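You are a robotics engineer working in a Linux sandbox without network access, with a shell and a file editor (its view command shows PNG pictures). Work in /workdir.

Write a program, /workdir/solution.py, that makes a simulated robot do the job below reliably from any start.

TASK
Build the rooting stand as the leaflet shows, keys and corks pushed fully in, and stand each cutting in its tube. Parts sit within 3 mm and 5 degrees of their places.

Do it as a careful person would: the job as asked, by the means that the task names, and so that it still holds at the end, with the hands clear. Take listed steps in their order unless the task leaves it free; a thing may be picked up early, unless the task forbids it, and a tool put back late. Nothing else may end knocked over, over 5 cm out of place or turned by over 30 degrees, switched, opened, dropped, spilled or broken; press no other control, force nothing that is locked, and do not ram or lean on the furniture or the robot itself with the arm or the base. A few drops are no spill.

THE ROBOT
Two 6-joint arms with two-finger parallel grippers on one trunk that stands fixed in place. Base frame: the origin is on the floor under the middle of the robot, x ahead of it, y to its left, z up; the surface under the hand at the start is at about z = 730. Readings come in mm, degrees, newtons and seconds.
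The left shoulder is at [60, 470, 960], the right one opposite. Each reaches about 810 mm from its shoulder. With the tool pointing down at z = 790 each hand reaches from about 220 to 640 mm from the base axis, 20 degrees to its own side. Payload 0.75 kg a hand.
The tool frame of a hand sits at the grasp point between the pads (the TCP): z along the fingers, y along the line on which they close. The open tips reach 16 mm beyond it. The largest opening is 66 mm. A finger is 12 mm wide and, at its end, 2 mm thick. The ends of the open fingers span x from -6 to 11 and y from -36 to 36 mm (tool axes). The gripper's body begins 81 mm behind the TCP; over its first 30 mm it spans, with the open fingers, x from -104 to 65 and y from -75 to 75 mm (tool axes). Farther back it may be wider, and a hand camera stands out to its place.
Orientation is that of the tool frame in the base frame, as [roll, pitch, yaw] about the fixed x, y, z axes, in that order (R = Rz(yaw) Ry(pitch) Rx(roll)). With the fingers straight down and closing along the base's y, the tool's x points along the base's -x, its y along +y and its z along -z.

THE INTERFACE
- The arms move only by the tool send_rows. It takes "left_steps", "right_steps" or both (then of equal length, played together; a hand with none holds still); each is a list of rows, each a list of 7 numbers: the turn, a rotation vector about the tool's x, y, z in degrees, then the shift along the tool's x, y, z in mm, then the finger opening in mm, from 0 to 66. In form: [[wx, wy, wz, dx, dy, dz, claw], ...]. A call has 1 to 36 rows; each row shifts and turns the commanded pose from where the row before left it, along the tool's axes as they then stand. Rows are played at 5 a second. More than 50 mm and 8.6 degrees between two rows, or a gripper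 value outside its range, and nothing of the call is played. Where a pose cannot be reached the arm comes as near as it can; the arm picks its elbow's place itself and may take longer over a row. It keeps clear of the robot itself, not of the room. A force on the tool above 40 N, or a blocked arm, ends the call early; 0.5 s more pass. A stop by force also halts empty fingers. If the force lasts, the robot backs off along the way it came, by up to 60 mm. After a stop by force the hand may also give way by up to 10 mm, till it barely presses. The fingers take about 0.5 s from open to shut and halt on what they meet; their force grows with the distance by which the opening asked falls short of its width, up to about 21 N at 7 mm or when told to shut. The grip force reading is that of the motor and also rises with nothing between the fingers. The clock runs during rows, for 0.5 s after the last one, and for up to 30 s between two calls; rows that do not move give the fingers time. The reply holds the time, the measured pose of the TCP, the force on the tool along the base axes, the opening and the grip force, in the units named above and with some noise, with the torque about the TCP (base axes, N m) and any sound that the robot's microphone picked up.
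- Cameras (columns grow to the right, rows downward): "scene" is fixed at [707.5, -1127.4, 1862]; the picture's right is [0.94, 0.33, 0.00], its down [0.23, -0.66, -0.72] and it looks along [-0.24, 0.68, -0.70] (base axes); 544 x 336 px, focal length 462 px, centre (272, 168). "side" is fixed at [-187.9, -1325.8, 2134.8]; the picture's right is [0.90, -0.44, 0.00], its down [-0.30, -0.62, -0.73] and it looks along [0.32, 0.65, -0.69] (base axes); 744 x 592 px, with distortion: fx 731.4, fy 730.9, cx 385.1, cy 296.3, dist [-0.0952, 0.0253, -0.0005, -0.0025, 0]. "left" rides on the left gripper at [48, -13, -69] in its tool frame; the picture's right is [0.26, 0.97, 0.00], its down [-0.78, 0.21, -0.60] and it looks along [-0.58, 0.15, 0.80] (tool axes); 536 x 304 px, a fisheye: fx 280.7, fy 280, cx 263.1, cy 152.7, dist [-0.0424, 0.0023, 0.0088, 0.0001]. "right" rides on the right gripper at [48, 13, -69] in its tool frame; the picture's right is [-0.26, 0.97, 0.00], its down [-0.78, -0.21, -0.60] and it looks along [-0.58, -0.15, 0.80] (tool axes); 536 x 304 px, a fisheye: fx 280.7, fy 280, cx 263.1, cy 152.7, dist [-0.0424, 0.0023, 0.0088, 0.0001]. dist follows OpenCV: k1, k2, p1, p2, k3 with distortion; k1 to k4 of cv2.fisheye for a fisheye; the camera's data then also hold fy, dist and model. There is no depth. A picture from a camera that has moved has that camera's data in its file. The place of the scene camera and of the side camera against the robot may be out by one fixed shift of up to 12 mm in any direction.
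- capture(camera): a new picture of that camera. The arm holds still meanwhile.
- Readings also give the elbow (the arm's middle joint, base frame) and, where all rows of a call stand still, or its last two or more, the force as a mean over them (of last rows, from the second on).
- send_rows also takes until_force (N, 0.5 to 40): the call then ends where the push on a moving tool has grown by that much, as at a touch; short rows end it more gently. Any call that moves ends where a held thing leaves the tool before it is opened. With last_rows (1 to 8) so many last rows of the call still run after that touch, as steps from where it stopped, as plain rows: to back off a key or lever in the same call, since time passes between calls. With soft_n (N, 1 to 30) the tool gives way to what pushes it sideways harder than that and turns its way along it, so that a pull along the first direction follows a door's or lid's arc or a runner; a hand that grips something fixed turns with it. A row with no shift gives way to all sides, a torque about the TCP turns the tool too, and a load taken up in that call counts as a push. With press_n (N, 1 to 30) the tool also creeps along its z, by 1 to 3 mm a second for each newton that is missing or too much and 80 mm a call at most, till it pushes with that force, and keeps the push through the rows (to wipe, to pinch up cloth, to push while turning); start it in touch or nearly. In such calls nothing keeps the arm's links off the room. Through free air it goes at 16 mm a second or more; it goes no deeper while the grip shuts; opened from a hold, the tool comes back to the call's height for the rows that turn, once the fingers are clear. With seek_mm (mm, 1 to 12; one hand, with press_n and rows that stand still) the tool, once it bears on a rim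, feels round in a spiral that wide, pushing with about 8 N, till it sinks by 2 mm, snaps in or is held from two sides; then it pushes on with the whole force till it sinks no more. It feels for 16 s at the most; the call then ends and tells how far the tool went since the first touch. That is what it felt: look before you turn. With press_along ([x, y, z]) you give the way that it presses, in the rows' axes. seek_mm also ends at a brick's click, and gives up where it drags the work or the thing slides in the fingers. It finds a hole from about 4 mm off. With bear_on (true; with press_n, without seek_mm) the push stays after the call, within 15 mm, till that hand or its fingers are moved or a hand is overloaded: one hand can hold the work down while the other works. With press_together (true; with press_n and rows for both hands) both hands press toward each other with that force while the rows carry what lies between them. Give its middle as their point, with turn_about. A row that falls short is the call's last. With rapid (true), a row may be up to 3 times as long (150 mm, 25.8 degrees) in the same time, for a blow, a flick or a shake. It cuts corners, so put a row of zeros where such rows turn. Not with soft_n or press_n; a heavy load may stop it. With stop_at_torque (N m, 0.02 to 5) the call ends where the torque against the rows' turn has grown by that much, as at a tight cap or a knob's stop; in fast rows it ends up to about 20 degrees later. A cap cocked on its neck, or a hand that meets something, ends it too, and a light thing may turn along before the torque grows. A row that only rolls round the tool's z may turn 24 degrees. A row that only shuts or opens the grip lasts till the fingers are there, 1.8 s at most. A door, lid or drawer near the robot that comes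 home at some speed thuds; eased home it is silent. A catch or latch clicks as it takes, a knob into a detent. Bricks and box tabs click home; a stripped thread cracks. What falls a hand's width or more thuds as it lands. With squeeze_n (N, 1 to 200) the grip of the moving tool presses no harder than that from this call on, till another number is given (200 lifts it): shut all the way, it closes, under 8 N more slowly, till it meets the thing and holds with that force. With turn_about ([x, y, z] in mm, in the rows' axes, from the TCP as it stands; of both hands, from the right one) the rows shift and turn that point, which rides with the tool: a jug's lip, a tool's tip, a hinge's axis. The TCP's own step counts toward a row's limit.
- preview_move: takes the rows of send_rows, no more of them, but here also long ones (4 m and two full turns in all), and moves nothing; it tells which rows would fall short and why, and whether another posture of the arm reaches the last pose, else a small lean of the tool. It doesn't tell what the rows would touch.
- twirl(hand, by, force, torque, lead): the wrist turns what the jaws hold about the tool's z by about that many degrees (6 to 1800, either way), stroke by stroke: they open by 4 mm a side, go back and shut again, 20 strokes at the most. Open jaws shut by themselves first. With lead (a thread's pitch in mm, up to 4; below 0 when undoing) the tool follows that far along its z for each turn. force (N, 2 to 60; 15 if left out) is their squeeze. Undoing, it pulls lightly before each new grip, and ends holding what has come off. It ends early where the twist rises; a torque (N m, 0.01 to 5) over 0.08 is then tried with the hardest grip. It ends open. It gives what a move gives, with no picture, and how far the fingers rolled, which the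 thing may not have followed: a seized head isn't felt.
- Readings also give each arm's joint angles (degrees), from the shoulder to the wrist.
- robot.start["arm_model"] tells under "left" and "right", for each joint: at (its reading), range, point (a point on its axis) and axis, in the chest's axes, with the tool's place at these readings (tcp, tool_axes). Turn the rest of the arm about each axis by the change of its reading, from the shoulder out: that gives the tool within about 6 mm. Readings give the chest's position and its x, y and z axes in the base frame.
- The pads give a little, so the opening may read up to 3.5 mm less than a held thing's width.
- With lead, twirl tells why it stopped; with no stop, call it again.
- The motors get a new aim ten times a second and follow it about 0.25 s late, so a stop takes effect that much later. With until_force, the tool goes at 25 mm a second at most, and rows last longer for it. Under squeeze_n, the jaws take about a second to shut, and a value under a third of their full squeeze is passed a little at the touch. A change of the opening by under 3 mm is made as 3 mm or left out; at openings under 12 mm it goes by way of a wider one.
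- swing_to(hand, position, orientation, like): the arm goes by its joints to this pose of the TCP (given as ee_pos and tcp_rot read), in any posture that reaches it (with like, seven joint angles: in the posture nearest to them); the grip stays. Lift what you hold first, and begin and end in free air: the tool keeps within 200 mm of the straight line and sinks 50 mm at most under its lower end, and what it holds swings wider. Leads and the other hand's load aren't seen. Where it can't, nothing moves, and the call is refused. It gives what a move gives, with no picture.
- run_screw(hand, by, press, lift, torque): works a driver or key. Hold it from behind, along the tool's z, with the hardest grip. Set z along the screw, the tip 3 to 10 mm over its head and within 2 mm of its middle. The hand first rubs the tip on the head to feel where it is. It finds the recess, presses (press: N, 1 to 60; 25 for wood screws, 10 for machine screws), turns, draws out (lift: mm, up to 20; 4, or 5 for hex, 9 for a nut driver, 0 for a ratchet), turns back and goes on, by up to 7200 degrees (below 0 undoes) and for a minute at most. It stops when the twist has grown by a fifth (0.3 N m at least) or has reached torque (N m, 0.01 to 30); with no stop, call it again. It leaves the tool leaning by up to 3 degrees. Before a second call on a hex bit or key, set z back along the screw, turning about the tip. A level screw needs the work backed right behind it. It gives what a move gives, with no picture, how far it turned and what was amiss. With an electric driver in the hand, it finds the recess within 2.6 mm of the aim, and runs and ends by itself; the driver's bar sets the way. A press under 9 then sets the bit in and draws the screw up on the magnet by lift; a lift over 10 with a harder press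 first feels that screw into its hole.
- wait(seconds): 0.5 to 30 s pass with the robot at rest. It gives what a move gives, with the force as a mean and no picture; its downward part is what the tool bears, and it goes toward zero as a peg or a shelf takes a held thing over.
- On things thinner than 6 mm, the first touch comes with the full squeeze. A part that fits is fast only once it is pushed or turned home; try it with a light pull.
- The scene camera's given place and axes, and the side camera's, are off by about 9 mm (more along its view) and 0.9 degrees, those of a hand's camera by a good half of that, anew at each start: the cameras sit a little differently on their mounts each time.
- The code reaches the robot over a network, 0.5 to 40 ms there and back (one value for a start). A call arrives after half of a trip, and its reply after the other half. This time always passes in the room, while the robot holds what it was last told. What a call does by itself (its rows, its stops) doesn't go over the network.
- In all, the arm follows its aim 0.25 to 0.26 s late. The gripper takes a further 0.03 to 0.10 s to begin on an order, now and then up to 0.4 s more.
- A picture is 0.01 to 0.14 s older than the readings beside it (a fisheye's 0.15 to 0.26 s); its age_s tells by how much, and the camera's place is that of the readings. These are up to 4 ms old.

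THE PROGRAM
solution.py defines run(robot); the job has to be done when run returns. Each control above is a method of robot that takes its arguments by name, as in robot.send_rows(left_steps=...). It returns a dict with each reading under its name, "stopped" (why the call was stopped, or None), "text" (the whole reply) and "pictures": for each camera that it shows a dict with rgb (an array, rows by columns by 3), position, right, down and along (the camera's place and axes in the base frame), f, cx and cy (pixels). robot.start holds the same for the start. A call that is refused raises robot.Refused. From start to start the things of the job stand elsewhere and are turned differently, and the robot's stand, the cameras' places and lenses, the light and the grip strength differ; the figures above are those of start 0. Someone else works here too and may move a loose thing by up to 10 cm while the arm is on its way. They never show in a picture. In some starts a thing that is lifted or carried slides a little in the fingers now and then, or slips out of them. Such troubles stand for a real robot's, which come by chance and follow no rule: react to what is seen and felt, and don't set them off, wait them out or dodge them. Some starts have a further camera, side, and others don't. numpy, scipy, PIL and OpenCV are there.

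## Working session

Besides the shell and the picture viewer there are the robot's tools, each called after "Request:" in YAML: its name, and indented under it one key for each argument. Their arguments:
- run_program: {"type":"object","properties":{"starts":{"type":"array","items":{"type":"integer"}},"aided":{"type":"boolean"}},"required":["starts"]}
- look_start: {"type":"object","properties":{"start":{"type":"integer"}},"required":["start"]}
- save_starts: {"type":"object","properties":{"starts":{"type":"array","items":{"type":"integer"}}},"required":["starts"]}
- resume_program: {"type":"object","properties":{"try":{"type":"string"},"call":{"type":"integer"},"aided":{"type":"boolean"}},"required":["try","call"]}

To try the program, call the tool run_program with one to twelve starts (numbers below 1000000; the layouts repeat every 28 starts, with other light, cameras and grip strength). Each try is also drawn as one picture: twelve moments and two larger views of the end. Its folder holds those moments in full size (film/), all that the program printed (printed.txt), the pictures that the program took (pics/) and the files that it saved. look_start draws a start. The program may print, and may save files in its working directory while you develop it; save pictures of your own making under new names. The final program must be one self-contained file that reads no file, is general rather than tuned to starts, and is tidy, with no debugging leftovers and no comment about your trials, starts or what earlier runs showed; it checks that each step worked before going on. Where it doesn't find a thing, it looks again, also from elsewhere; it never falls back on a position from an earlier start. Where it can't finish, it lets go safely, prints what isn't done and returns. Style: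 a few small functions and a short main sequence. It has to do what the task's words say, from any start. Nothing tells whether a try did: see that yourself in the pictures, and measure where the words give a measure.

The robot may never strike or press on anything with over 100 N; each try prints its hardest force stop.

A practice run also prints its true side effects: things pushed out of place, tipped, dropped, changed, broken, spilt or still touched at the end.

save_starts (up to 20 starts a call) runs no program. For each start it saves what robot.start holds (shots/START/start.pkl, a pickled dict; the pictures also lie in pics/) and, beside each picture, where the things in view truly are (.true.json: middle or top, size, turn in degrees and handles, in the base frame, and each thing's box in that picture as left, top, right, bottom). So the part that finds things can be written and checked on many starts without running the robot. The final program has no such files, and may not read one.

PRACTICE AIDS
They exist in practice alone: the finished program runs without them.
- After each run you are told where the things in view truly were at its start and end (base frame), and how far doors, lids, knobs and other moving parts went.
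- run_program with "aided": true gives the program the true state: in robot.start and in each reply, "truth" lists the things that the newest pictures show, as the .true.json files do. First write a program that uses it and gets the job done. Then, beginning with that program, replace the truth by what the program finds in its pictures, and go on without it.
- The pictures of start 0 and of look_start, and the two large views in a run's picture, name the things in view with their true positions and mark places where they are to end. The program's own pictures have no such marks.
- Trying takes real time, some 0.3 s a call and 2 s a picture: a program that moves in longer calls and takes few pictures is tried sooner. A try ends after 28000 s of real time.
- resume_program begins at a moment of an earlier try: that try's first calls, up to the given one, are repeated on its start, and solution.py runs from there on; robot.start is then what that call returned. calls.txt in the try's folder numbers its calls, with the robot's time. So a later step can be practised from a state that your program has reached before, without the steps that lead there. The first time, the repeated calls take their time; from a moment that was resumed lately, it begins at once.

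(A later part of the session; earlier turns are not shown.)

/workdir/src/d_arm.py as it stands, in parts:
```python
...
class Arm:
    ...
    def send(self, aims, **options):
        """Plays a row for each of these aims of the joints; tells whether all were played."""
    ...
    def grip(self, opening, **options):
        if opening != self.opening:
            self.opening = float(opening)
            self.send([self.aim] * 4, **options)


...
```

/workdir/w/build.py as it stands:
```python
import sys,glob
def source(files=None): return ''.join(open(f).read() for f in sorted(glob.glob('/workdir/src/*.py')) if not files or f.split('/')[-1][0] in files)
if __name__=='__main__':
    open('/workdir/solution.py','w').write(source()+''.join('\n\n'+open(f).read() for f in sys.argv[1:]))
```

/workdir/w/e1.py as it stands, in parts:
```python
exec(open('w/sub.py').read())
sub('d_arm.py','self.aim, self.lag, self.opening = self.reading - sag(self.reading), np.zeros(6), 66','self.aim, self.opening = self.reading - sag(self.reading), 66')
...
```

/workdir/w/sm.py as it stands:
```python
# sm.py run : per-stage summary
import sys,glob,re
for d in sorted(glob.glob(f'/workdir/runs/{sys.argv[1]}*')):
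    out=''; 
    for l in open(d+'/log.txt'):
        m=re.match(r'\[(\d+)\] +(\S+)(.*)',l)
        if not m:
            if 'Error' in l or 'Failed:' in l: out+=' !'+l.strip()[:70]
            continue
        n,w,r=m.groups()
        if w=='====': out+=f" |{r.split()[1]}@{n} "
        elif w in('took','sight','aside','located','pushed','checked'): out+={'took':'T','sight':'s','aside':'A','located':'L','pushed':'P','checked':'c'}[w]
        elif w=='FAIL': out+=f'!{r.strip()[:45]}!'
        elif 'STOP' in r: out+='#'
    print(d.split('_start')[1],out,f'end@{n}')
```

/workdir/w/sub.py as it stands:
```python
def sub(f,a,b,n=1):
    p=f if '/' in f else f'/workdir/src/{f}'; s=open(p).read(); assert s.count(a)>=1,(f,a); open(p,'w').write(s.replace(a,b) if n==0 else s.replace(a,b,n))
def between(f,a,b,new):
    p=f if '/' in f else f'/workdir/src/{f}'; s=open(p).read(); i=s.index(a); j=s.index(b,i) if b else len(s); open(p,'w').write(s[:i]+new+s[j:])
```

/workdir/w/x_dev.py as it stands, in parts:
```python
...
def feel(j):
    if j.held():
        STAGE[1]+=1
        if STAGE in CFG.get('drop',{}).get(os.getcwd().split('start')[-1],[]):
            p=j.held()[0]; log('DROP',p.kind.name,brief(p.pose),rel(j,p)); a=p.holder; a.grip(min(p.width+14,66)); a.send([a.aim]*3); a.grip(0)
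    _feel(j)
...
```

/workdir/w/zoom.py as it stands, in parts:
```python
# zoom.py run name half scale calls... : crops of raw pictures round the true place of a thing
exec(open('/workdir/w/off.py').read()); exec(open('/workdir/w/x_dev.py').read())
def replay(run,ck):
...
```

Request:
run_program:
  starts: [11,21]
  aided: true

```text
start 11: the program ran to its end; ended at 342 s after 178 calls; force stops 0; side effects: none; picture: runs/019_start11/film.png
truly, at the start (base frame, mm): stand base middle [493.0, 26.0, 740.0], turned -2.0 degrees; stand upright middle [514.0, 146.0, 794.0], turned -89.0 degrees; tenon key middle [375.0, 208.0, 749.0], turned 81.0 degrees; stand upright middle [602.0, 147.0, 794.0], turned -89.0 degrees; tenon key middle [318.0, 107.0, 747.0], turned 23.0 degrees; wide rail middle [513.0, 298.0, 743.0], turned 1.0 degrees; narrow rail middle [515.0, 218.0, 743.0], turned 1.0 degrees; rooting tube middle [622.0, -211.0, 788.0], turned -66.0 degrees; green cutting middle [499.0, -327.0, 830.0], turned -29.0 degrees; rooting tube middle [623.0, -160.0, 788.0], turned 152.0 degrees; purple cutting middle [600.0, -321.0, 832.0], turned -29.0 degrees; rooting tube middle [342.0, -223.0, 788.0], turned -175.0 degrees; red cutting middle [399.0, -327.0, 829.0], turned -29.0 degrees; cork collar middle [324.0, -324.0, 742.0], turned -67.0 degrees; cork collar middle [332.0, -132.0, 740.0], turned -137.0 degrees; cork collar middle [470.0, -235.0, 748.0], turned 11.0 degrees
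truly, at the end (base frame, mm): stand base middle [385.0, 12.0, 740.0], turned 29.0 degrees; stand upright middle [468.0, 59.0, 787.0], turned 29.0 degrees; tenon key middle [374.0, 208.0, 749.0], turned 81.0 degrees; stand upright middle [302.0, -35.0, 787.0], turned -151.0 degrees; tenon key middle [316.0, 109.0, 747.0], turned 23.0 degrees; wide rail middle [513.0, 298.0, 743.0], turned 1.0 degrees; narrow rail middle [514.0, 218.0, 743.0], turned 1.0 degrees; rooting tube middle [622.0, -211.0, 788.0], turned -66.0 degrees; green cutting middle [499.0, -327.0, 830.0], turned -29.0 degrees; rooting tube middle [623.0, -160.0, 788.0], turned 152.0 degrees; purple cutting middle [600.0, -321.0, 832.0], turned -29.0 degrees; rooting tube middle [342.0, -223.0, 788.0], turned -175.0 degrees; red cutting middle [399.0, -327.0, 829.0], turned -29.0 degrees; cork collar middle [324.0, -324.0, 742.0], turned -67.0 degrees; cork collar middle [332.0, -132.0, 740.0], turned -137.0 degrees; cork collar middle [470.0, -235.0, 748.0], turned 11.0 degrees

start 21: the program ran to its end; ended at 412 s after 206 calls; force stops 0; side effects: none; picture: runs/019_start21/film.png
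truly, at the start (base frame, mm): stand base middle [492.0, 43.0, 740.0], turned 15.0 degrees; stand upright middle [468.0, 202.0, 794.0], turned -90.0 degrees; tenon key middle [373.0, 195.0, 749.0], turned -47.0 degrees; stand upright middle [556.0, 202.0, 794.0], turned -90.0 degrees; tenon key middle [288.0, 169.0, 749.0], turned -119.0 degrees; wide rail middle [470.0, 354.0, 743.0], turned 0.0 degrees; narrow rail middle [470.0, 274.0, 743.0], turned 0.0 degrees; rooting tube middle [274.0, -84.0, 780.0], turned -13.0 degrees; green cutting middle [437.0, -269.0, 830.0], turned -30.0 degrees; rooting tube middle [573.0, -117.0, 788.0], turned -3.0 degrees; purple cutting middle [538.0, -265.0, 832.0], turned -30.0 degrees; rooting tube middle [306.0, -129.0, 788.0], turned -105.0 degrees; red cutting middle [342.0, -270.0, 829.0], turned -30.0 degrees; cork collar middle [373.0, -218.0, 748.0], turned 175.0 degrees; cork collar middle [547.0, -184.0, 748.0], turned 11.0 degrees; cork collar middle [622.0, -188.0, 740.0], turned 38.0 degrees
truly, at the end (base frame, mm): stand base middle [344.0, 17.0, 740.0], turned 30.0 degrees; stand upright middle [426.0, 65.0, 787.0], turned 29.0 degrees; tenon key middle [373.0, 195.0, 749.0], turned -47.0 degrees; stand upright middle [260.0, -29.0, 787.0], turned -151.0 degrees; tenon key middle [288.0, 169.0, 749.0], turned -119.0 degrees; wide rail middle [470.0, 354.0, 743.0], turned 0.0 degrees; narrow rail middle [470.0, 274.0, 743.0], turned 0.0 degrees; rooting tube middle [352.0, -132.0, 793.0], turned -48.0 degrees; green cutting middle [437.0, -269.0, 830.0], turned -30.0 degrees; rooting tube middle [573.0, -117.0, 788.0], turned -3.0 degrees; purple cutting middle [538.0, -265.0, 832.0], turned -30.0 degrees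; rooting tube middle [306.0, -129.0, 788.0], turned -105.0 degrees; red cutting middle [342.0, -270.0, 829.0], turned -30.0 degrees; cork collar middle [373.0, -218.0, 748.0], turned 175.0 degrees; cork collar middle [547.0, -184.0, 748.0], turned 11.0 degrees; cork collar middle [622.0, -188.0, 740.0], turned 38.0 degrees
```

```bash
cd /workdir; for s in 11 21; do grep -h "renew" runs/019_start$s/log.txt | cut -c1-150; grep -A42 DROP runs/019_start$s/log.txt | grep -v " go \| line \| grip " | cut -c1-190; echo; done; python3 w/sm.py 019; grep -h " aside\|plan" runs/019_start21/log.txt
```

```text
[1]   renew True [ 0.  -0.1 -0.  -0.  -0.  -0. ] 
[3]   renew True [ 0.1 -0.7 -0.3 -0.2 -0.1  0. ] 
[98] DROP upright (467,63,33)t0h-150 [95.   0.1 32.3] z[ 0.3 -0.2] h-180.0
[106] sight [95.2 -5.3 19.9] z[-0.5  2.1] h-179.4 m0.69 hand [-7.4  2.9 79.3] base (384,15,-0)t0h30 0.78 TRUE ight[94. -3. 70.]t2 
[117] sight [95.1  0.5  7.3] z[-0.1  0. ] h179.8 m0.71 hand [-7.1  2.9 79. ] base (385,15,-0)t0h30 0.79 TRUE ight[95.  1. 57.]t0 
[122] checked 0.1 [95.4  0.4  6.7] z[-0.3 -0.3] h-179.8 m0.73 base 0.77 TRUE ight[95.  1. 57.]t0 
[122] ck 3
[122] ==== stage 3 cpu 54
[130] search upright ['(600,153,13)t0h-89 0.64+0.28']
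[130] located upright (600,153,13)t0h-89 TRUE d[-1.  6. -0.]t0
[138] took upright m0.60 comfort 0.47 w38 lean 20 left (599,153,14)t0h-88

[1]   renew True [-0.1  0.  -0.  -0.   0.1  0. ] 
[3]   renew True [-0.2 -0.1 -0.   0.  -0.   0.1] 
[179] DROP upright (260,-27,26)t0h-151 [-96.4   3.1  26.5] z[-0.2 -0.5] h179.8
[186] sight [-94.2   2.4  20.1] z[-2.  -1.2] h178.9 m0.70 hand [-10.    1.6  70.5] base (346,18,0)t0h29 0.77 TRUE ight[-97.   3.  70.]t3 
[199] sight [-95.4   0.2   7. ] z[-0.2  0.1] h179.9 m0.69 hand [-10.    1.5  70.1] base (346,18,0)t0h29 0.75 TRUE ight[-96.   2.  57.]t0 
[204] checked 0.7 [-95.4   0.5   7.3] z[ 0.1 -0.1] h179.6 m0.72 base 0.75 TRUE ight[-96.   2.  57.]t0 
[204] ck 4
[206] end TRUE ight[95.  1. 57.]t0 ight[-96.   2.  57.]t0 

11  |0@0  |1@52 LTL |2@79 LTssc |3@122 LTsssc end@178
21  |0@0  |1@52 LTssALTL |2@117 LTssc |3@160 LTssc end@206
[58] plan 0.8978 ('right', '(355,-133,12)t0h-0')
[89] aside tube (354,-133,12)t1h0 TRUE d[ 3. -1. -1.]t0
```

```bash
cd /workdir && python3 - <<'E'
exec(open('w/sub.py').read())
sub('/workdir/w/x_dev.py',"a.send([a.aim]*3); a.grip(0)","a.send([a.aim]*3); p.width=2*a.width+1")
E
echo '{"dump":1,"drop":{"56":[[18,1]],"63":[[18,3]],"70":[[18,4]],"75":[[18,1]],"80":[[13,3]],"73":[[18,2]]}}' > w/cfg.json && python3 w/build.py w/x_dev.py && cp -r src w/src_020
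```

```text
(no output)
```

Request:
run_program:
  starts: [56,59,63,65,70,71,72,73,75,80,81,83]
  aided: true

```text
start 56: the program ran to its end; ended at 1857 s after 996 calls; force stops 0; side effects: none; picture: runs/020_start56/film.png
truly, at the start (base frame, mm): stand base middle [501.0, 36.0, 740.0], turned -92.0 degrees; stand upright middle [468.0, 202.0, 794.0], turned -90.0 degrees; tenon key middle [368.0, 151.0, 745.0], turned -69.0 degrees; stand upright middle [556.0, 202.0, 794.0], turned -90.0 degrees; tenon key middle [258.0, 293.0, 745.0], turned -166.0 degrees; wide rail middle [470.0, 354.0, 743.0], turned 0.0 degrees; narrow rail middle [470.0, 274.0, 743.0], turned 0.0 degrees; rooting tube middle [285.0, -250.0, 788.0], turned 83.0 degrees; green cutting middle [442.0, -270.0, 830.0], turned -30.0 degrees; rooting tube middle [573.0, -190.0, 788.0], turned -12.0 degrees; purple cutting middle [543.0, -268.0, 832.0], turned -30.0 degrees; rooting tube middle [525.0, -198.0, 788.0], turned 112.0 degrees; red cutting middle [342.0, -270.0, 829.0], turned -30.0 degrees; cork collar middle [282.0, -116.0, 748.0], turned 126.0 degrees; cork collar middle [371.0, -191.0, 748.0], turned 47.0 degrees; cork collar middle [621.0, -293.0, 742.0], turned -28.0 degrees
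truly, at the end (base frame, mm): stand base middle [345.0, 20.0, 740.0], turned -150.0 degrees; stand upright middle [427.0, 68.0, 787.0], turned -150.0 degrees; tenon key middle [262.0, -28.0, 827.0], turned 30.0 degrees; stand upright middle [263.0, -27.0, 787.0], turned -150.0 degrees; tenon key middle [429.0, 68.0, 827.0], turned -151.0 degrees; wide rail middle [345.0, 21.0, 778.0], turned 30.0 degrees; narrow rail middle [345.0, 20.0, 811.0], turned 30.0 degrees; rooting tube middle [390.0, 46.0, 786.0], turned -176.0 degrees; green cutting middle [388.0, 47.0, 827.0], turned -126.0 degrees; rooting tube middle [299.0, -6.0, 786.0], turned -155.0 degrees; purple cutting middle [345.0, 19.0, 829.0], turned -106.0 degrees; rooting tube middle [345.0, 20.0, 786.0], turned 165.0 degrees; red cutting middle [301.0, -4.0, 826.0], turned 100.0 degrees; cork collar middle [390.0, 46.0, 837.0], turned 21.0 degrees; cork collar middle [345.0, 20.0, 837.0], turned -166.0 degrees; cork collar middle [299.0, -6.0, 837.0], turned 75.0 degrees
Trouble: the red cutting has slipped out of the fingers.
Trouble: there is no room for the hand.
Trouble: there is no room for the hand.
Trouble: there is no room for the hand.
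Trouble: there is no room for the hand.
Trouble: there is no room for the hand.
Trouble: there is no room for the hand.

    raise Failed("there is no room for the hand")
<run_path>.Failed: there is no room for the hand

start 59: the program ran to its end; ended at 1956 s after 1064 calls; force stops 0; side effects: none; picture: runs/020_start59/film.png
truly, at the start (base frame, mm): stand base middle [483.0, 41.0, 740.0], turned 132.0 degrees; stand upright middle [468.0, 202.0, 794.0], turned -90.0 degrees; tenon key middle [256.0, 191.0, 745.0], turned -143.0 degrees; stand upright middle [556.0, 202.0, 794.0], turned -90.0 degrees; tenon key middle [337.0, 174.0, 749.0], turned -136.0 degrees; wide rail middle [470.0, 354.0, 743.0], turned 0.0 degrees; narrow rail middle [470.0, 274.0, 743.0], turned 0.0 degrees; rooting tube middle [272.0, -160.0, 780.0], turned 103.0 degrees; green cutting middle [449.0, -264.0, 830.0], turned -30.0 degrees; rooting tube middle [601.0, -125.0, 788.0], turned 99.0 degrees; purple cutting middle [550.0, -260.0, 832.0], turned -30.0 degrees; rooting tube middle [321.0, -165.0, 788.0], turned 59.0 degrees; red cutting middle [350.0, -261.0, 829.0], turned -30.0 degrees; cork collar middle [264.0, -85.0, 740.0], turned -47.0 degrees; cork collar middle [629.0, -249.0, 742.0], turned -29.0 degrees; cork collar middle [432.0, -187.0, 748.0], turned 24.0 degrees
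truly, at the end (base frame, mm): stand base middle [353.0, 18.0, 740.0], turned -151.0 degrees; stand upright middle [270.0, -27.0, 787.0], turned 29.0 degrees; tenon key middle [442.0, 67.0, 827.0], turned -148.0 degrees; stand upright middle [436.0, 64.0, 787.0], turned 28.0 degrees; tenon key middle [269.0, -27.0, 827.0], turned 30.0 degrees; wide rail middle [353.0, 18.0, 778.0], turned 28.0 degrees; narrow rail middle [353.0, 19.0, 811.0], turned 28.0 degrees; rooting tube middle [399.0, 43.0, 786.0], turned 11.0 degrees; green cutting middle [399.0, 45.0, 827.0], turned 177.0 degrees; rooting tube middle [308.0, -7.0, 786.0], turned 103.0 degrees; purple cutting middle [354.0, 18.0, 829.0], turned -85.0 degrees; rooting tube middle [353.0, 18.0, 786.0], turned 13.0 degrees; red cutting middle [308.0, -7.0, 826.0], turned 99.0 degrees; cork collar middle [399.0, 43.0, 837.0], turned 95.0 degrees; cork collar middle [308.0, -7.0, 838.0], turned 49.0 degrees; cork collar middle [353.0, 18.0, 837.0], turned 145.0 degrees
Trouble: there is no room for the hand.
Trouble: there is no room for the hand.
Trouble: there is no room for the hand.
Trouble: there is no room for the hand.
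Trouble: there is no room for the hand.
Trouble: there is no room for the hand.

    raise Failed("there is no room for the hand")
<run_path>.Failed: there is no room for the hand

start 63: the program ran to its end; ended at 2088 s after 1125 calls; force stops 0; side effects: none; picture: runs/020_start63/film.png
truly, at the start (base frame, mm): stand base middle [459.0, 38.0, 740.0], turned -148.0 degrees; stand upright middle [461.0, 190.0, 794.0], turned -93.0 degrees; tenon key middle [371.0, 191.0, 749.0], turned -93.0 degrees; stand upright middle [549.0, 186.0, 794.0], turned -93.0 degrees; tenon key middle [314.0, 287.0, 749.0], turned -72.0 degrees; wide rail middle [470.0, 341.0, 743.0], turned -3.0 degrees; narrow rail middle [467.0, 261.0, 743.0], turned -3.0 degrees; rooting tube middle [306.0, -201.0, 788.0], turned 128.0 degrees; green cutting middle [437.0, -269.0, 830.0], turned -30.0 degrees; rooting tube middle [391.0, -182.0, 788.0], turned 79.0 degrees; purple cutting middle [538.0, -265.0, 832.0], turned -30.0 degrees; rooting tube middle [603.0, -198.0, 788.0], turned -123.0 degrees; red cutting middle [337.0, -267.0, 829.0], turned -30.0 degrees; cork collar middle [616.0, -134.0, 743.0], turned -61.0 degrees; cork collar middle [295.0, -112.0, 748.0], turned -64.0 degrees; cork collar middle [257.0, -256.0, 742.0], turned -97.0 degrees
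truly, at the end (base frame, mm): stand base middle [345.0, 20.0, 740.0], turned -150.0 degrees; stand upright middle [428.0, 66.0, 787.0], turned -151.0 degrees; tenon key middle [428.0, 66.0, 827.0], turned -151.0 degrees; stand upright middle [263.0, -27.0, 787.0], turned -150.0 degrees; tenon key middle [262.0, -27.0, 827.0], turned 30.0 degrees; wide rail middle [345.0, 20.0, 777.0], turned 29.0 degrees; narrow rail middle [346.0, 19.0, 811.0], turned -151.0 degrees; rooting tube middle [390.0, 45.0, 786.0], turned -16.0 degrees; green cutting middle [389.0, 45.0, 827.0], turned -125.0 degrees; rooting tube middle [345.0, 19.0, 786.0], turned 164.0 degrees; purple cutting middle [344.0, 19.0, 829.0], turned 113.0 degrees; rooting tube middle [300.0, -5.0, 786.0], turned 44.0 degrees; red cutting middle [300.0, -6.0, 826.0], turned 83.0 degrees; cork collar middle [300.0, -5.0, 837.0], turned 53.0 degrees; cork collar middle [390.0, 45.0, 837.0], turned -158.0 degrees; cork collar middle [345.0, 19.0, 837.0], turned -166.0 degrees
Trouble: the red cutting has slipped out of the fingers.

start 65: the program ran to its end; ended at 1952 s after 1096 calls; force stops 0; side effects: none; picture: runs/020_start65/film.png
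truly, at the start (base frame, mm): stand base middle [500.0, -32.0, 740.0], turned -41.0 degrees; stand upright middle [468.0, 152.0, 794.0], turned -90.0 degrees; tenon key middle [272.0, 115.0, 741.0], turned 120.0 degrees; stand upright middle [556.0, 152.0, 794.0], turned -90.0 degrees; tenon key middle [256.0, 235.0, 745.0], turned 150.0 degrees; wide rail middle [470.0, 304.0, 743.0], turned 0.0 degrees; narrow rail middle [470.0, 224.0, 743.0], turned 0.0 degrees; rooting tube middle [527.0, -265.0, 788.0], turned -111.0 degrees; green cutting middle [437.0, -332.0, 830.0], turned -30.0 degrees; rooting tube middle [342.0, -258.0, 788.0], turned 148.0 degrees; purple cutting middle [538.0, -328.0, 832.0], turned -30.0 degrees; rooting tube middle [672.0, -323.0, 743.0], turned 89.0 degrees; red cutting middle [338.0, -328.0, 829.0], turned -30.0 degrees; cork collar middle [282.0, -303.0, 748.0], turned -166.0 degrees; cork collar middle [306.0, -133.0, 740.0], turned 153.0 degrees; cork collar middle [590.0, -260.0, 748.0], turned 104.0 degrees
truly, at the end (base frame, mm): stand base middle [288.0, -13.0, 740.0], turned 33.0 degrees; stand upright middle [368.0, 38.0, 787.0], turned 33.0 degrees; tenon key middle [369.0, 38.0, 827.0], turned -147.0 degrees; stand upright middle [208.0, -65.0, 787.0], turned -147.0 degrees; tenon key middle [205.0, -67.0, 827.0], turned 35.0 degrees; wide rail middle [288.0, -13.0, 778.0], turned 33.0 degrees; narrow rail middle [288.0, -13.0, 811.0], turned 33.0 degrees; rooting tube middle [331.0, 15.0, 786.0], turned 4.0 degrees; green cutting middle [330.0, 15.0, 827.0], turned -118.0 degrees; rooting tube middle [288.0, -13.0, 786.0], turned 34.0 degrees; purple cutting middle [288.0, -13.0, 829.0], turned -120.0 degrees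; rooting tube middle [244.0, -40.0, 786.0], turned -102.0 degrees; red cutting middle [243.0, -40.0, 826.0], turned -144.0 degrees; cork collar middle [244.0, -40.0, 837.0], turned 19.0 degrees; cork collar middle [331.0, 15.0, 837.0], turned 60.0 degrees; cork collar middle [288.0, -13.0, 837.0], turned 48.0 degrees
Trouble: the key won't go in.

start 70: the program ran to its end; ended at 2674 s after 1523 calls; force stops 0; side effects: none; picture: runs/020_start70/film.png
truly, at the start (base frame, mm): stand base middle [539.0, -11.0, 740.0], turned 39.0 degrees; stand upright middle [564.0, 144.0, 794.0], turned -91.0 degrees; tenon key middle [361.0, 127.0, 746.0], turned 149.0 degrees; stand upright middle [652.0, 142.0, 794.0], turned -91.0 degrees; tenon key middle [408.0, 274.0, 749.0], turned -50.0 degrees; wide rail middle [569.0, 296.0, 743.0], turned -1.0 degrees; narrow rail middle [568.0, 216.0, 743.0], turned -1.0 degrees; rooting tube middle [723.0, -238.0, 780.0], turned -123.0 degrees; green cutting middle [542.0, -317.0, 830.0], turned -28.0 degrees; rooting tube middle [360.0, -177.0, 780.0], turned 119.0 degrees; purple cutting middle [643.0, -309.0, 832.0], turned -28.0 degrees; rooting tube middle [516.0, -99.0, 757.0], turned 103.0 degrees; red cutting middle [442.0, -319.0, 829.0], turned -28.0 degrees; cork collar middle [461.0, -243.0, 748.0], turned -159.0 degrees; cork collar middle [507.0, -251.0, 748.0], turned -88.0 degrees; cork collar middle [383.0, -335.0, 748.0], turned -159.0 degrees
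truly, at the end (base frame, mm): stand base middle [480.0, -58.0, 768.0], turned 15.0 degrees; stand upright middle [588.0, -97.0, 764.0], turned -167.0 degrees; tenon key middle [601.0, -136.0, 766.0], turned -169.0 degrees; stand upright middle [401.0, -134.0, 774.0], turned -167.0 degrees; tenon key middle [408.0, -174.0, 778.0], turned 12.0 degrees; wide rail middle [493.0, -109.0, 769.0], turned -169.0 degrees; narrow rail middle [500.0, -140.0, 771.0], turned 11.0 degrees; rooting tube middle [442.0, -120.0, 772.0], turned -164.0 degrees; green cutting middle [543.0, -317.0, 830.0], turned -28.0 degrees; rooting tube middle [542.0, -90.0, 767.0], turned 13.0 degrees; purple cutting middle [643.0, -309.0, 832.0], turned -28.0 degrees; rooting tube middle [511.0, -219.0, 770.0], turned 0.0 degrees; red cutting middle [443.0, -319.0, 829.0], turned -28.0 degrees; cork collar middle [553.0, -139.0, 767.0], turned 12.0 degrees; cork collar middle [743.0, 131.0, 741.0], turned -46.0 degrees; cork collar middle [386.0, -332.0, 748.0], turned -130.0 degrees
Trouble: the cork won't go in.
Trouble: the cork isn't to be seen.
Trouble: the cork won't go in.
Trouble: the cork won't go in.
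Trouble: the cork won't go in.
Trouble: the cork won't go in.
nsert
    raise Failed(f"the {part.kind.name} won't go in")
<run_path>.Failed: the cork won't go in

start 71: the program ran to its end; ended at 2188 s after 1196 calls; force stops 0; side effects: none; picture: runs/020_start71/film.png
truly, at the start (base frame, mm): stand base middle [519.0, 37.0, 740.0], turned 144.0 degrees; stand upright middle [456.0, 199.0, 794.0], turned -91.0 degrees; tenon key middle [389.0, 190.0, 749.0], turned -92.0 degrees; stand upright middle [543.0, 198.0, 794.0], turned -91.0 degrees; tenon key middle [312.0, 156.0, 737.0], turned -170.0 degrees; wide rail middle [459.0, 351.0, 743.0], turned -1.0 degrees; narrow rail middle [458.0, 271.0, 743.0], turned -1.0 degrees; rooting tube middle [483.0, -187.0, 788.0], turned 148.0 degrees; green cutting middle [437.0, -269.0, 830.0], turned -30.0 degrees; rooting tube middle [643.0, -186.0, 772.0], turned -117.0 degrees; purple cutting middle [538.0, -265.0, 832.0], turned -30.0 degrees; rooting tube middle [569.0, -108.0, 788.0], turned 67.0 degrees; red cutting middle [337.0, -267.0, 829.0], turned -30.0 degrees; cork collar middle [620.0, -295.0, 740.0], turned -42.0 degrees; cork collar middle [360.0, -175.0, 748.0], turned -33.0 degrees; cork collar middle [264.0, -270.0, 740.0], turned -150.0 degrees
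truly, at the end (base frame, mm): stand base middle [347.0, 21.0, 740.0], turned -150.0 degrees; stand upright middle [430.0, 69.0, 787.0], turned -150.0 degrees; tenon key middle [265.0, -27.0, 827.0], turned 35.0 degrees; stand upright middle [266.0, -26.0, 787.0], turned -150.0 degrees; tenon key middle [433.0, 70.0, 827.0], turned -151.0 degrees; wide rail middle [348.0, 22.0, 778.0], turned 30.0 degrees; narrow rail middle [348.0, 21.0, 811.0], turned -150.0 degrees; rooting tube middle [393.0, 47.0, 786.0], turned -76.0 degrees; green cutting middle [392.0, 48.0, 827.0], turned -149.0 degrees; rooting tube middle [303.0, -5.0, 786.0], turned 8.0 degrees; purple cutting middle [348.0, 21.0, 828.0], turned -97.0 degrees; rooting tube middle [348.0, 21.0, 786.0], turned 74.0 degrees; red cutting middle [303.0, -6.0, 826.0], turned -45.0 degrees; cork collar middle [348.0, 21.0, 837.0], turned -124.0 degrees; cork collar middle [393.0, 47.0, 837.0], turned 130.0 degrees; cork collar middle [303.0, -5.0, 837.0], turned -149.0 degrees
Trouble: the green cutting isn't to be seen.
Trouble: the green cutting isn't to be seen.
Trouble: there is no room for the hand.
Trouble: there is no room for the hand.
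Trouble: there is no room for the hand.
Trouble: there is no room for the hand.
Trouble: there is no room for the hand.
Trouble: there is no room for the hand.

    raise Failed("there is no room for the hand")
<run_path>.Failed: there is no room for the hand

start 72: the program ran to its end; ended at 2430 s after 1467 calls; force stops 0; side effects: none; picture: runs/020_start72/film.png
truly, at the start (base frame, mm): stand base middle [478.0, 96.0, 740.0], turned 8.0 degrees; stand upright middle [468.0, 252.0, 794.0], turned -90.0 degrees; tenon key middle [317.0, 316.0, 749.0], turned 49.0 degrees; stand upright middle [556.0, 252.0, 794.0], turned -90.0 degrees; tenon key middle [288.0, 266.0, 749.0], turned 169.0 degrees; wide rail middle [470.0, 404.0, 743.0], turned 0.0 degrees; narrow rail middle [470.0, 324.0, 743.0], turned 0.0 degrees; rooting tube middle [632.0, -135.0, 769.0], turned 124.0 degrees; green cutting middle [426.0, -207.0, 830.0], turned -29.0 degrees; rooting tube middle [287.0, 33.0, 743.0], turned 1.0 degrees; purple cutting middle [527.0, -201.0, 832.0], turned -29.0 degrees; rooting tube middle [294.0, -101.0, 788.0], turned -69.0 degrees; red cutting middle [326.0, -206.0, 829.0], turned -29.0 degrees; cork collar middle [546.0, -49.0, 748.0], turned -96.0 degrees; cork collar middle [408.0, -115.0, 748.0], turned -64.0 degrees; cork collar middle [501.0, -154.0, 748.0], turned 172.0 degrees
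truly, at the end (base frame, mm): stand base middle [343.0, 66.0, 740.0], turned 31.0 degrees; stand upright middle [425.0, 116.0, 787.0], turned 31.0 degrees; tenon key middle [426.0, 116.0, 827.0], turned -149.0 degrees; stand upright middle [262.0, 18.0, 787.0], turned 31.0 degrees; tenon key middle [261.0, 17.0, 827.0], turned 30.0 degrees; wide rail middle [344.0, 67.0, 777.0], turned 31.0 degrees; narrow rail middle [344.0, 67.0, 811.0], turned 31.0 degrees; rooting tube middle [299.0, 40.0, 786.0], turned 119.0 degrees; green cutting middle [426.0, -207.0, 830.0], turned -29.0 degrees; rooting tube middle [344.0, 67.0, 786.0], turned 46.0 degrees; purple cutting middle [527.0, -201.0, 832.0], turned -29.0 degrees; rooting tube middle [388.0, 93.0, 786.0], turned 2.0 degrees; red cutting middle [326.0, -206.0, 829.0], turned -29.0 degrees; cork collar middle [388.0, 93.0, 837.0], turned -79.0 degrees; cork collar middle [411.0, -114.0, 748.0], turned -68.0 degrees; cork collar middle [515.0, -156.0, 748.0], turned 177.0 degrees
Trouble: the cork won't go in.
Trouble: the cork won't go in.
Trouble: the cork won't go in.
Trouble: the cork won't go in.
Trouble: the cork won't go in.
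Trouble: the cork won't go in.
nsert
    raise Failed(f"the {part.kind.name} won't go in")
<run_path>.Failed: the cork won't go in

start 73: the program ran to its end; ended at 1761 s after 973 calls; force stops 0; side effects: none; picture: runs/020_start73/film.png
truly, at the start (base frame, mm): stand base middle [545.0, -15.0, 740.0], turned 32.0 degrees; stand upright middle [498.0, 164.0, 794.0], turned -91.0 degrees; tenon key middle [314.0, 269.0, 749.0], turned 119.0 degrees; stand upright middle [586.0, 163.0, 794.0], turned -91.0 degrees; tenon key middle [392.0, 153.0, 749.0], turned -18.0 degrees; wide rail middle [501.0, 316.0, 743.0], turned -1.0 degrees; narrow rail middle [501.0, 236.0, 743.0], turned -1.0 degrees; rooting tube middle [411.0, -273.0, 788.0], turned -29.0 degrees; green cutting middle [486.0, -331.0, 830.0], turned -27.0 degrees; rooting tube middle [477.0, -266.0, 788.0], turned 140.0 degrees; purple cutting middle [586.0, -323.0, 832.0], turned -27.0 degrees; rooting tube middle [321.0, -98.0, 743.0], turned -175.0 degrees; red cutting middle [386.0, -333.0, 829.0], turned -27.0 degrees; cork collar middle [634.0, -235.0, 748.0], turned 82.0 degrees; cork collar middle [624.0, -170.0, 748.0], turned 145.0 degrees; cork collar middle [302.0, -299.0, 743.0], turned -135.0 degrees
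truly, at the end (base frame, mm): stand base middle [387.0, 14.0, 740.0], turned 30.0 degrees; stand upright middle [470.0, 62.0, 787.0], turned 30.0 degrees; tenon key middle [304.0, -33.0, 827.0], turned 30.0 degrees; stand upright middle [304.0, -32.0, 787.0], turned -150.0 degrees; tenon key middle [471.0, 62.0, 827.0], turned -150.0 degrees; wide rail middle [387.0, 15.0, 777.0], turned -150.0 degrees; narrow rail middle [387.0, 15.0, 811.0], turned 30.0 degrees; rooting tube middle [387.0, 15.0, 786.0], turned 169.0 degrees; green cutting middle [431.0, 40.0, 827.0], turned -95.0 degrees; rooting tube middle [341.0, -11.0, 786.0], turned -81.0 degrees; purple cutting middle [387.0, 14.0, 828.0], turned -104.0 degrees; rooting tube middle [433.0, 40.0, 786.0], turned 135.0 degrees; red cutting middle [343.0, -10.0, 826.0], turned 127.0 degrees; cork collar middle [387.0, 15.0, 837.0], turned 169.0 degrees; cork collar middle [432.0, 40.0, 837.0], turned -151.0 degrees; cork collar middle [341.0, -11.0, 837.0], turned 127.0 degrees
Trouble: the base has been moved, or something is in the fingers' way.
Trouble: the red cutting has slipped out of the fingers.

start 75: the program ran to its end; ended at 3436 s after 1865 calls; force stops 21, the hardest at 55 N; side effects: none; picture: runs/020_start75/film.png
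truly, at the start (base frame, mm): stand base middle [520.0, -12.0, 740.0], turned -90.0 degrees; stand upright middle [518.0, 152.0, 794.0], turned -90.0 degrees; tenon key middle [413.0, 131.0, 749.0], turned 90.0 degrees; stand upright middle [606.0, 152.0, 794.0], turned -90.0 degrees; tenon key middle [305.0, 228.0, 737.0], turned -97.0 degrees; wide rail middle [468.0, 309.0, 743.0], turned -1.0 degrees; narrow rail middle [539.0, 220.0, 743.0], turned 4.0 degrees; rooting tube middle [402.0, -131.0, 780.0], turned 41.0 degrees; green cutting middle [496.0, -318.0, 830.0], turned -29.0 degrees; rooting tube middle [339.0, -73.0, 743.0], turned -175.0 degrees; purple cutting middle [597.0, -313.0, 832.0], turned -29.0 degrees; rooting tube middle [595.0, -214.0, 788.0], turned -160.0 degrees; red cutting middle [397.0, -316.0, 829.0], turned -29.0 degrees; cork collar middle [642.0, -219.0, 748.0], turned 5.0 degrees; cork collar middle [322.0, -348.0, 743.0], turned 81.0 degrees; cork collar middle [313.0, -269.0, 740.0], turned 58.0 degrees
truly, at the end (base frame, mm): stand base middle [378.0, 10.0, 740.0], turned -149.0 degrees; stand upright middle [507.0, -12.0, 758.0], turned 24.0 degrees; tenon key middle [348.0, -128.0, 769.0], turned 24.0 degrees; stand upright middle [334.0, -89.0, 774.0], turned -156.0 degrees; tenon key middle [529.0, -46.0, 753.0], turned -156.0 degrees; wide rail middle [418.0, -45.0, 767.0], turned -156.0 degrees; narrow rail middle [430.0, -73.0, 763.0], turned 24.0 degrees; rooting tube middle [464.0, -21.0, 761.0], turned -152.0 degrees; green cutting middle [498.0, -318.0, 830.0], turned -29.0 degrees; rooting tube middle [393.0, -115.0, 770.0], turned 21.0 degrees; purple cutting middle [599.0, -312.0, 832.0], turned -29.0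 degrees; rooting tube middle [416.0, -38.0, 766.0], turned -157.0 degrees; red cutting middle [398.0, -315.0, 829.0], turned -32.0 degrees; cork collar middle [486.0, -66.0, 759.0], turned 24.0 degrees; cork collar middle [333.0, -379.0, 741.0], turned -90.0 degrees; cork collar middle [436.0, -85.0, 763.0], turned -158.0 degrees
Trouble: the tube has been moved, or something is in the fingers' way.
Trouble: the cork won't go in.
Trouble: the cork won't go in.
Trouble: the cork won't go in.
Trouble: the cork won't go in.
Trouble: the cork has been moved, or something is in the fingers' way.
Trouble: the cork isn't to be seen.
Trouble: the cork won't go in.
nsert
    raise Failed(f"the {part.kind.name} won't go in")
<run_path>.Failed: the cork won't go in

start 80: the program ran to its end; ended at 1849 s after 1027 calls; force stops 0; side effects: none; picture: runs/020_start80/film.png
truly, at the start (base frame, mm): stand base middle [424.0, 36.0, 740.0], turned 12.0 degrees; stand upright middle [469.0, 186.0, 794.0], turned -86.0 degrees; tenon key middle [315.0, 284.0, 749.0], turned 77.0 degrees; stand upright middle [557.0, 192.0, 794.0], turned -86.0 degrees; tenon key middle [267.0, 250.0, 749.0], turned -159.0 degrees; wide rail middle [460.0, 337.0, 743.0], turned 4.0 degrees; narrow rail middle [466.0, 258.0, 743.0], turned 4.0 degrees; rooting tube middle [277.0, -115.0, 788.0], turned -55.0 degrees; green cutting middle [443.0, -235.0, 830.0], turned -24.0 degrees; rooting tube middle [323.0, -175.0, 788.0], turned -79.0 degrees; purple cutting middle [543.0, -220.0, 832.0], turned -24.0 degrees; rooting tube middle [619.0, -160.0, 780.0], turned 36.0 degrees; red cutting middle [344.0, -243.0, 829.0], turned -24.0 degrees; cork collar middle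 [557.0, -159.0, 748.0], turned -8.0 degrees; cork collar middle [470.0, -164.0, 748.0], turned -175.0 degrees; cork collar middle [547.0, -111.0, 748.0], turned 122.0 degrees
truly, at the end (base frame, mm): stand base middle [345.0, 27.0, 740.0], turned 31.0 degrees; stand upright middle [426.0, 76.0, 787.0], turned 31.0 degrees; tenon key middle [263.0, -21.0, 827.0], turned 32.0 degrees; stand upright middle [263.0, -21.0, 787.0], turned -149.0 degrees; tenon key middle [429.0, 77.0, 827.0], turned -149.0 degrees; wide rail middle [345.0, 28.0, 777.0], turned 31.0 degrees; narrow rail middle [345.0, 28.0, 811.0], turned -149.0 degrees; rooting tube middle [389.0, 55.0, 786.0], turned -64.0 degrees; green cutting middle [387.0, 55.0, 827.0], turned -105.0 degrees; rooting tube middle [344.0, 28.0, 786.0], turned -173.0 degrees; purple cutting middle [345.0, 27.0, 828.0], turned -97.0 degrees; rooting tube middle [300.0, 1.0, 786.0], turned 86.0 degrees; red cutting middle [299.0, 2.0, 826.0], turned -120.0 degrees; cork collar middle [300.0, 1.0, 837.0], turned 93.0 degrees; cork collar middle [389.0, 55.0, 837.0], turned -33.0 degrees; cork collar middle [344.0, 28.0, 837.0], turned 150.0 degrees
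Trouble: the cork has been moved, or something is in the fingers' way.
Trouble: the cork has been moved, or something is in the fingers' way.
Trouble: the cork has slipped out of the fingers.
Trouble: there is no room for the hand.
Trouble: there is no room for the hand.
Trouble: there is no room for the hand.
Trouble: there is no room for the hand.
Trouble: there is no room for the hand.
Trouble: there is no room for the hand.

    raise Failed("there is no room for the hand")
<run_path>.Failed: there is no room for the hand

start 81: the program ran to its end; ended at 1854 s after 973 calls; force stops 0; side effects: none; picture: runs/020_start81/film.png
truly, at the start (base frame, mm): stand base middle [477.0, 24.0, 740.0], turned -22.0 degrees; stand upright middle [455.0, 187.0, 794.0], turned -87.0 degrees; tenon key middle [365.0, 179.0, 749.0], turned -87.0 degrees; stand upright middle [543.0, 192.0, 794.0], turned -87.0 degrees; tenon key middle [261.0, 240.0, 749.0], turned 92.0 degrees; wide rail middle [449.0, 339.0, 743.0], turned 3.0 degrees; narrow rail middle [453.0, 259.0, 743.0], turned 3.0 degrees; rooting tube middle [378.0, -165.0, 788.0], turned 105.0 degrees; green cutting middle [443.0, -255.0, 830.0], turned -29.0 degrees; rooting tube middle [587.0, -188.0, 788.0], turned 44.0 degrees; purple cutting middle [544.0, -249.0, 832.0], turned -29.0 degrees; rooting tube middle [660.0, -101.0, 765.0], turned 77.0 degrees; red cutting middle [343.0, -254.0, 829.0], turned -29.0 degrees; cork collar middle [294.0, -207.0, 748.0], turned 52.0 degrees; cork collar middle [304.0, -133.0, 748.0], turned 135.0 degrees; cork collar middle [267.0, -266.0, 742.0], turned -116.0 degrees
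truly, at the end (base frame, mm): stand base middle [336.0, 21.0, 740.0], turned 30.0 degrees; stand upright middle [417.0, 69.0, 787.0], turned -150.0 degrees; tenon key middle [251.0, -27.0, 827.0], turned 29.0 degrees; stand upright middle [253.0, -27.0, 787.0], turned -150.0 degrees; tenon key middle [418.0, 69.0, 827.0], turned -150.0 degrees; wide rail middle [335.0, 21.0, 777.0], turned -150.0 degrees; narrow rail middle [334.0, 21.0, 811.0], turned -150.0 degrees; rooting tube middle [335.0, 20.0, 786.0], turned -5.0 degrees; green cutting middle [443.0, -255.0, 830.0], turned -29.0 degrees; rooting tube middle [380.0, 47.0, 786.0], turned 166.0 degrees; purple cutting middle [544.0, -249.0, 832.0], turned -29.0 degrees; rooting tube middle [414.0, -204.0, 751.0], turned -88.0 degrees; red cutting middle [343.0, -254.0, 829.0], turned -29.0 degrees; cork collar middle [294.0, -206.0, 748.0], turned 52.0 degrees; cork collar middle [305.0, -133.0, 748.0], turned 135.0 degrees; cork collar middle [267.0, -266.0, 742.0], turned -116.0 degrees
Trouble: the tube isn't to be seen.
Trouble: the tube won't go in.
Trouble: no tube is to be found.
Trouble: no tube is to be found.
Trouble: no tube is to be found.
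Trouble: no tube is to be found.
Trouble: the tube isn't between the fingers.
Trouble: the tube can't be reached.
raise Failed(f"the {part.kind.name} can't be reached")
<run_path>.Failed: the tube can't be reached

start 83: the program ran to its end; ended at 1927 s after 1050 calls; force stops 0; side effects: none; picture: runs/020_start83/film.png
truly, at the start (base frame, mm): stand base middle [401.0, 125.0, 740.0], turned 6.0 degrees; stand upright middle [468.0, 252.0, 794.0], turned -90.0 degrees; tenon key middle [378.0, 250.0, 749.0], turned -90.0 degrees; stand upright middle [556.0, 252.0, 794.0], turned -90.0 degrees; tenon key middle [260.0, 220.0, 741.0], turned 143.0 degrees; wide rail middle [470.0, 404.0, 743.0], turned 0.0 degrees; narrow rail middle [470.0, 324.0, 743.0], turned 0.0 degrees; rooting tube middle [652.0, -58.0, 758.0], turned 77.0 degrees; green cutting middle [437.0, -219.0, 830.0], turned -30.0 degrees; rooting tube middle [547.0, -114.0, 788.0], turned -56.0 degrees; purple cutting middle [538.0, -215.0, 832.0], turned -30.0 degrees; rooting tube middle [488.0, -82.0, 793.0], turned -90.0 degrees; red cutting middle [338.0, -217.0, 829.0], turned -30.0 degrees; cork collar middle [298.0, -33.0, 742.0], turned -5.0 degrees; cork collar middle [413.0, -132.0, 748.0], turned 176.0 degrees; cork collar middle [480.0, -152.0, 748.0], turned -90.0 degrees
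truly, at the end (base frame, mm): stand base middle [349.0, 58.0, 740.0], turned 29.0 degrees; stand upright middle [432.0, 104.0, 787.0], turned -151.0 degrees; tenon key middle [265.0, 12.0, 827.0], turned 34.0 degrees; stand upright middle [266.0, 12.0, 787.0], turned -151.0 degrees; tenon key middle [433.0, 105.0, 827.0], turned -151.0 degrees; wide rail middle [349.0, 59.0, 778.0], turned 29.0 degrees; narrow rail middle [349.0, 58.0, 811.0], turned -151.0 degrees; rooting tube middle [304.0, 33.0, 786.0], turned 160.0 degrees; green cutting middle [393.0, 84.0, 827.0], turned -114.0 degrees; rooting tube middle [394.0, 83.0, 786.0], turned 7.0 degrees; purple cutting middle [350.0, 58.0, 828.0], turned -90.0 degrees; rooting tube middle [349.0, 58.0, 786.0], turned 11.0 degrees; red cutting middle [302.0, 32.0, 826.0], turned -94.0 degrees; cork collar middle [304.0, 33.0, 837.0], turned 76.0 degrees; cork collar middle [349.0, 58.0, 837.0], turned -11.0 degrees; cork collar middle [394.0, 83.0, 837.0], turned 46.0 degrees
Trouble: there is no room for the hand.
Trouble: there is no room for the hand.
Trouble: there is no room for the hand.
Trouble: there is no room for the hand.
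Trouble: there is no room for the hand.
Trouble: there is no room for the hand.

    raise Failed("there is no room for the hand")
<run_path>.Failed: there is no room for the hand
```

```bash
cd /workdir; python3 w/sm.py 020 | cut -c1-900; for s in 56 59 63 65 71 73 80 83; do tail -1 runs/020_start$s/log.txt | grep -o "key\[[^]]*\]t[0-9]*" | tr '\n' ' '; echo $s; done
```

```text
56  |0@0  |1@50 LTL |2@77 LTssc |3@116 LTssc |4@154 LTssc |5@200 LTssc |6@243 LTsscc |7@306 LTsscc |8@365 LTssc |9@423 LTssc |10@473 LTssc |11@522 LTsscPc |12@571 LTsscPc |13@622 LTssALTsscPc |14@705 cc |15@726 cc |16@750 LTssc |17@807 LTssc |18@856 LTL!the red cutting has slipped out of the finger!LTssc |19@933 cc |20@956 c!there is no room for the hand!c!there is no room for the hand!c!there is no room for the hand!c!there is no room for the hand!c!there is no room for the hand!c!there is no room for the hand! !<run_path>.Failed: there is no room for the hand end@996
59  |0@0  |1@50 LTssALTL |2@113 LTssc |3@155 LTssc |4@193 LTssc |5@237 LTssc |6@278 LTsscc |7@343 LTsscc |8@409 LTssc |9@471 LTsssc |10@543 LTssc |11@590 LTsscPc |12@648 LTsscPc |13@700 LTssALTssscPc |14@803 c |15@811 cc |16@831 LTssc |17@886 LTssc |18@953 LTssc |19@999 cc |20@1024 c!there is no room for the hand!c!there is no room for the hand!c!there is no room for the hand!c!there is no room for the hand!c!there is no room for the hand!c!there is no room for the hand! !<run_path>.Failed: there is no room for the hand end@1064
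63  |0@0  |1@50 LTL |2@78 LTssc |3@117 LTssc |4@174 LTsssc |5@243 LTssc |6@286 LTsscc |7@344 LTsscc |8@414 LTssc |9@467 LTssc |10@518 LTssc |11@566 LTsscPc |12@620 LTssALTsscPc |13@707 LTssALTsscPc |14@791 c |15@799 cc |16@819 LTssc |17@868 LTssc |18@921 LTL!the red cutting has slipped out of the finger!LTssssALTssc |19@1075 cc |20@1100 cc end@1125
65  |0@0  |1@50 LTL |2@79 LTssc |3@119 LTssc |4@157 LTssc |5@205 LTssc |6@245 LTsscc |7@307 LTsssssss!the key won't go in!ssLTsscc |8@513 LTssc |9@561 LTssc |10@610 LTssALTssc |11@694 LTsscPc |12@748 LTsscPc |13@799 LTsscPc |14@849 c |15@857 cc |16@882 LTssc |17@936 LTssc |18@992 LTssc |19@1048 cc |20@1071 cc end@1096
70  |0@0  |1@50 LTssALTL |2@112 LTssc |3@161 LTssc |4@205 LTssc |5@252 LTssc |6@294 LTsscc |7@353 LTsscc |8@420 LTssc |9@479 LTssc |10@528 LTssALTssc |11@614 LTsscPc |12@666 LTsssssss!the cork won't go in!!the arm has no clear way!!the cork isn't to be seen!LTsssssss!the cork won't go in!ssLTsssssss!the cork won't go in!ssLTsssssss!the cork won't go in!ssLTsssssss!the cork won't go in!ss !<run_path>.Failed: the cork won't go in end@1523
71  |0@0  |1@50 LTL |2@76 LTssc |3@113 LTssc |4@150 LTssc |5@198 LTssc |6@238 LTsscc |7@305 LTssALTsscc |8@398 LTssc |9@448 LTssc |10@500 LTssALTssc |11@587 LTsscPc |12@642 LTssscPc |13@709 LTsscPc |14@761 c |15@769 cc |16@791 !the green cutting isn't to be seen!!the green cutting isn't to be seen!LTssc |17@987 LTssc |18@1052 LTssc |19@1104 cccc |20@1157 c!there is no room for the hand!c!there is no room for the hand!c!there is no room for the hand!c!there is no room for the hand!c!there is no room for the hand!c!there is no room for the hand! !<run_path>.Failed: there is no room for the hand end@1196
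72  |0@0  |1@50 LTssALTL |2@109 LTssc |3@146 LTssc |4@187 LTssc |5@237 LTssc |6@280 LTssssccc |7@388 LTsscc |8@462 LTssc |9@514 LTssc |10@560 LTssALTssc |11@657 LTsscPc |12@712 LTsssssss!the cork won't go in!ssLTsssssss!the cork won't go in!ssssLTsssssss!the cork won't go in!ssLTsssssss!the cork won't go in!ssLTsssssss!the cork won't go in!ssLTsssssss!the cork won't go in!ss !<run_path>.Failed: the cork won't go in end@1467
73  |0@0  |1@50 LTssAL!the base has been moved, or something is in t!LTL |2@125 LTssssssc |3@213 LTssc |4@254 LTssc |5@302 LTssc |6@345 LTsscc |7@403 LTsscc |8@462 LTssc |9@513 LTssc |10@572 LTssc |11@623 LTsscPc |12@675 LTsscPc |13@726 LTsscPc |14@776 cc |15@797 cc |16@820 LTssc |17@870 LTssc |18@925 LTL!the red cutting has slipped out of the finger!c |19@960 c |20@966 c end@973
75  |0@0  |1@50 LTssALTssALTL |2@144 LTssc |3@184 LTssc |4@223 LTssc |5@279 LTsssc |6@333 LTsscc |7@395 LTssALTsscc |8@488 LTssc |9@533 LTssc |10@588 L!the tube has been moved, or something is in t!LTssALTssc |11@681 LTsscPc |12@730 LTsssssss!the cork won't go in!ssLTsscPc |13@889 LTsssssss!the cork won't go in!ssLTsssssss!the cork won't go in!ssLTsssssss!the cork won't go in!ss##s#ss##s##s!the cork won't go in!L!the cork has been moved, or something is in t!!the cork isn't to be seen!LTsssssss!the cork won't go in!s#s###s###s##s###s##s!the cork won't go in! !<run_path>.Failed: the cork won't go in end@1865
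80  |0@0  |1@50 LTL |2@76 LTssc |3@117 LTssc |4@157 LTssc |5@207 LTssc |6@249 LTsscc |7@315 LTsscc |8@374 LTssc |9@426 LTssc |10@478 LTsssc |11@541 LTsscPc |12@595 LTsscPc |13@645 L!the cork has been moved, or something is in t!L!the cork has been moved, or something is in t!LT!the cork isn't to be seen!!the cork has slipped out of the fingers!cPc |14@782 c |15@790 cc |16@812 LTssc |17@863 LTssc |18@916 LTssc |19@964 cc |20@989 c!there is no room for the hand!c!there is no room for the hand!c!there is no room for the hand!c!there is no room for the hand!c!there is no room for the hand!c!there is no room for the hand! !<run_path>.Failed: there is no room for the hand end@1027
81  |0@0  |1@50 LTL |2@76 LTssc |3@122 LTssc |4@163 LTssc |5@218 LTssc |6@262 LTsscc |7@331 LTsscc |8@391 !the tube isn't to be seen!LTssc |9@460 LTsssALTs###s###s###ss!the tube won't go in!sssLTssc |10@682 !no tube is to be found!!no tube is to be found!!no tube is to be found!!no tube is to be found!L!the tube isn't between the fingers!L!the tube can't be reached! !<run_path>.Failed: the tube can't be reached end@973
83  |0@0  |1@50 LTssALTL |2@110 LTssc |3@148 LTssc |4@185 LTssc |5@230 LTssc |6@271 LTsscc |7@326 LTsscc |8@384 LTssc |9@441 LTssc |10@491 LTssALTssALTssc |11@616 LTsscPc |12@670 LTsscPc |13@721 LTsscPc |14@775 cc |15@797 cc |16@819 LTssc |17@879 LTssc |18@931 LTssc |19@987 cc |20@1012 c!there is no room for the hand!c!there is no room for the hand!c!there is no room for the hand!c!there is no room for the hand!c!there is no room for the hand!c!there is no room for the hand! !<run_path>.Failed: there is no room for the hand end@1050
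key[96.  0. 97.]t0 key[-97.   0.  97.]t0 56
key[-102.    0.   97.]t0 key[95. -1. 97.]t0 59
key[-95.   2.  97.]t0 key[95. -1. 97.]t0 63
key[96. -1. 97.]t0 key[-99.  -0.  97.]t0 65
key[95.  1. 97.]t0 key[-99.   1.  97.]t0 71
key[-95.   1.  97.]t0 key[97. -0. 97.]t0 73
key[-95.   1.  97.]t0 key[98. -0. 97.]t0 80
key[-96.   0.  97.]t0 key[96.  0. 97.]t0 83
```

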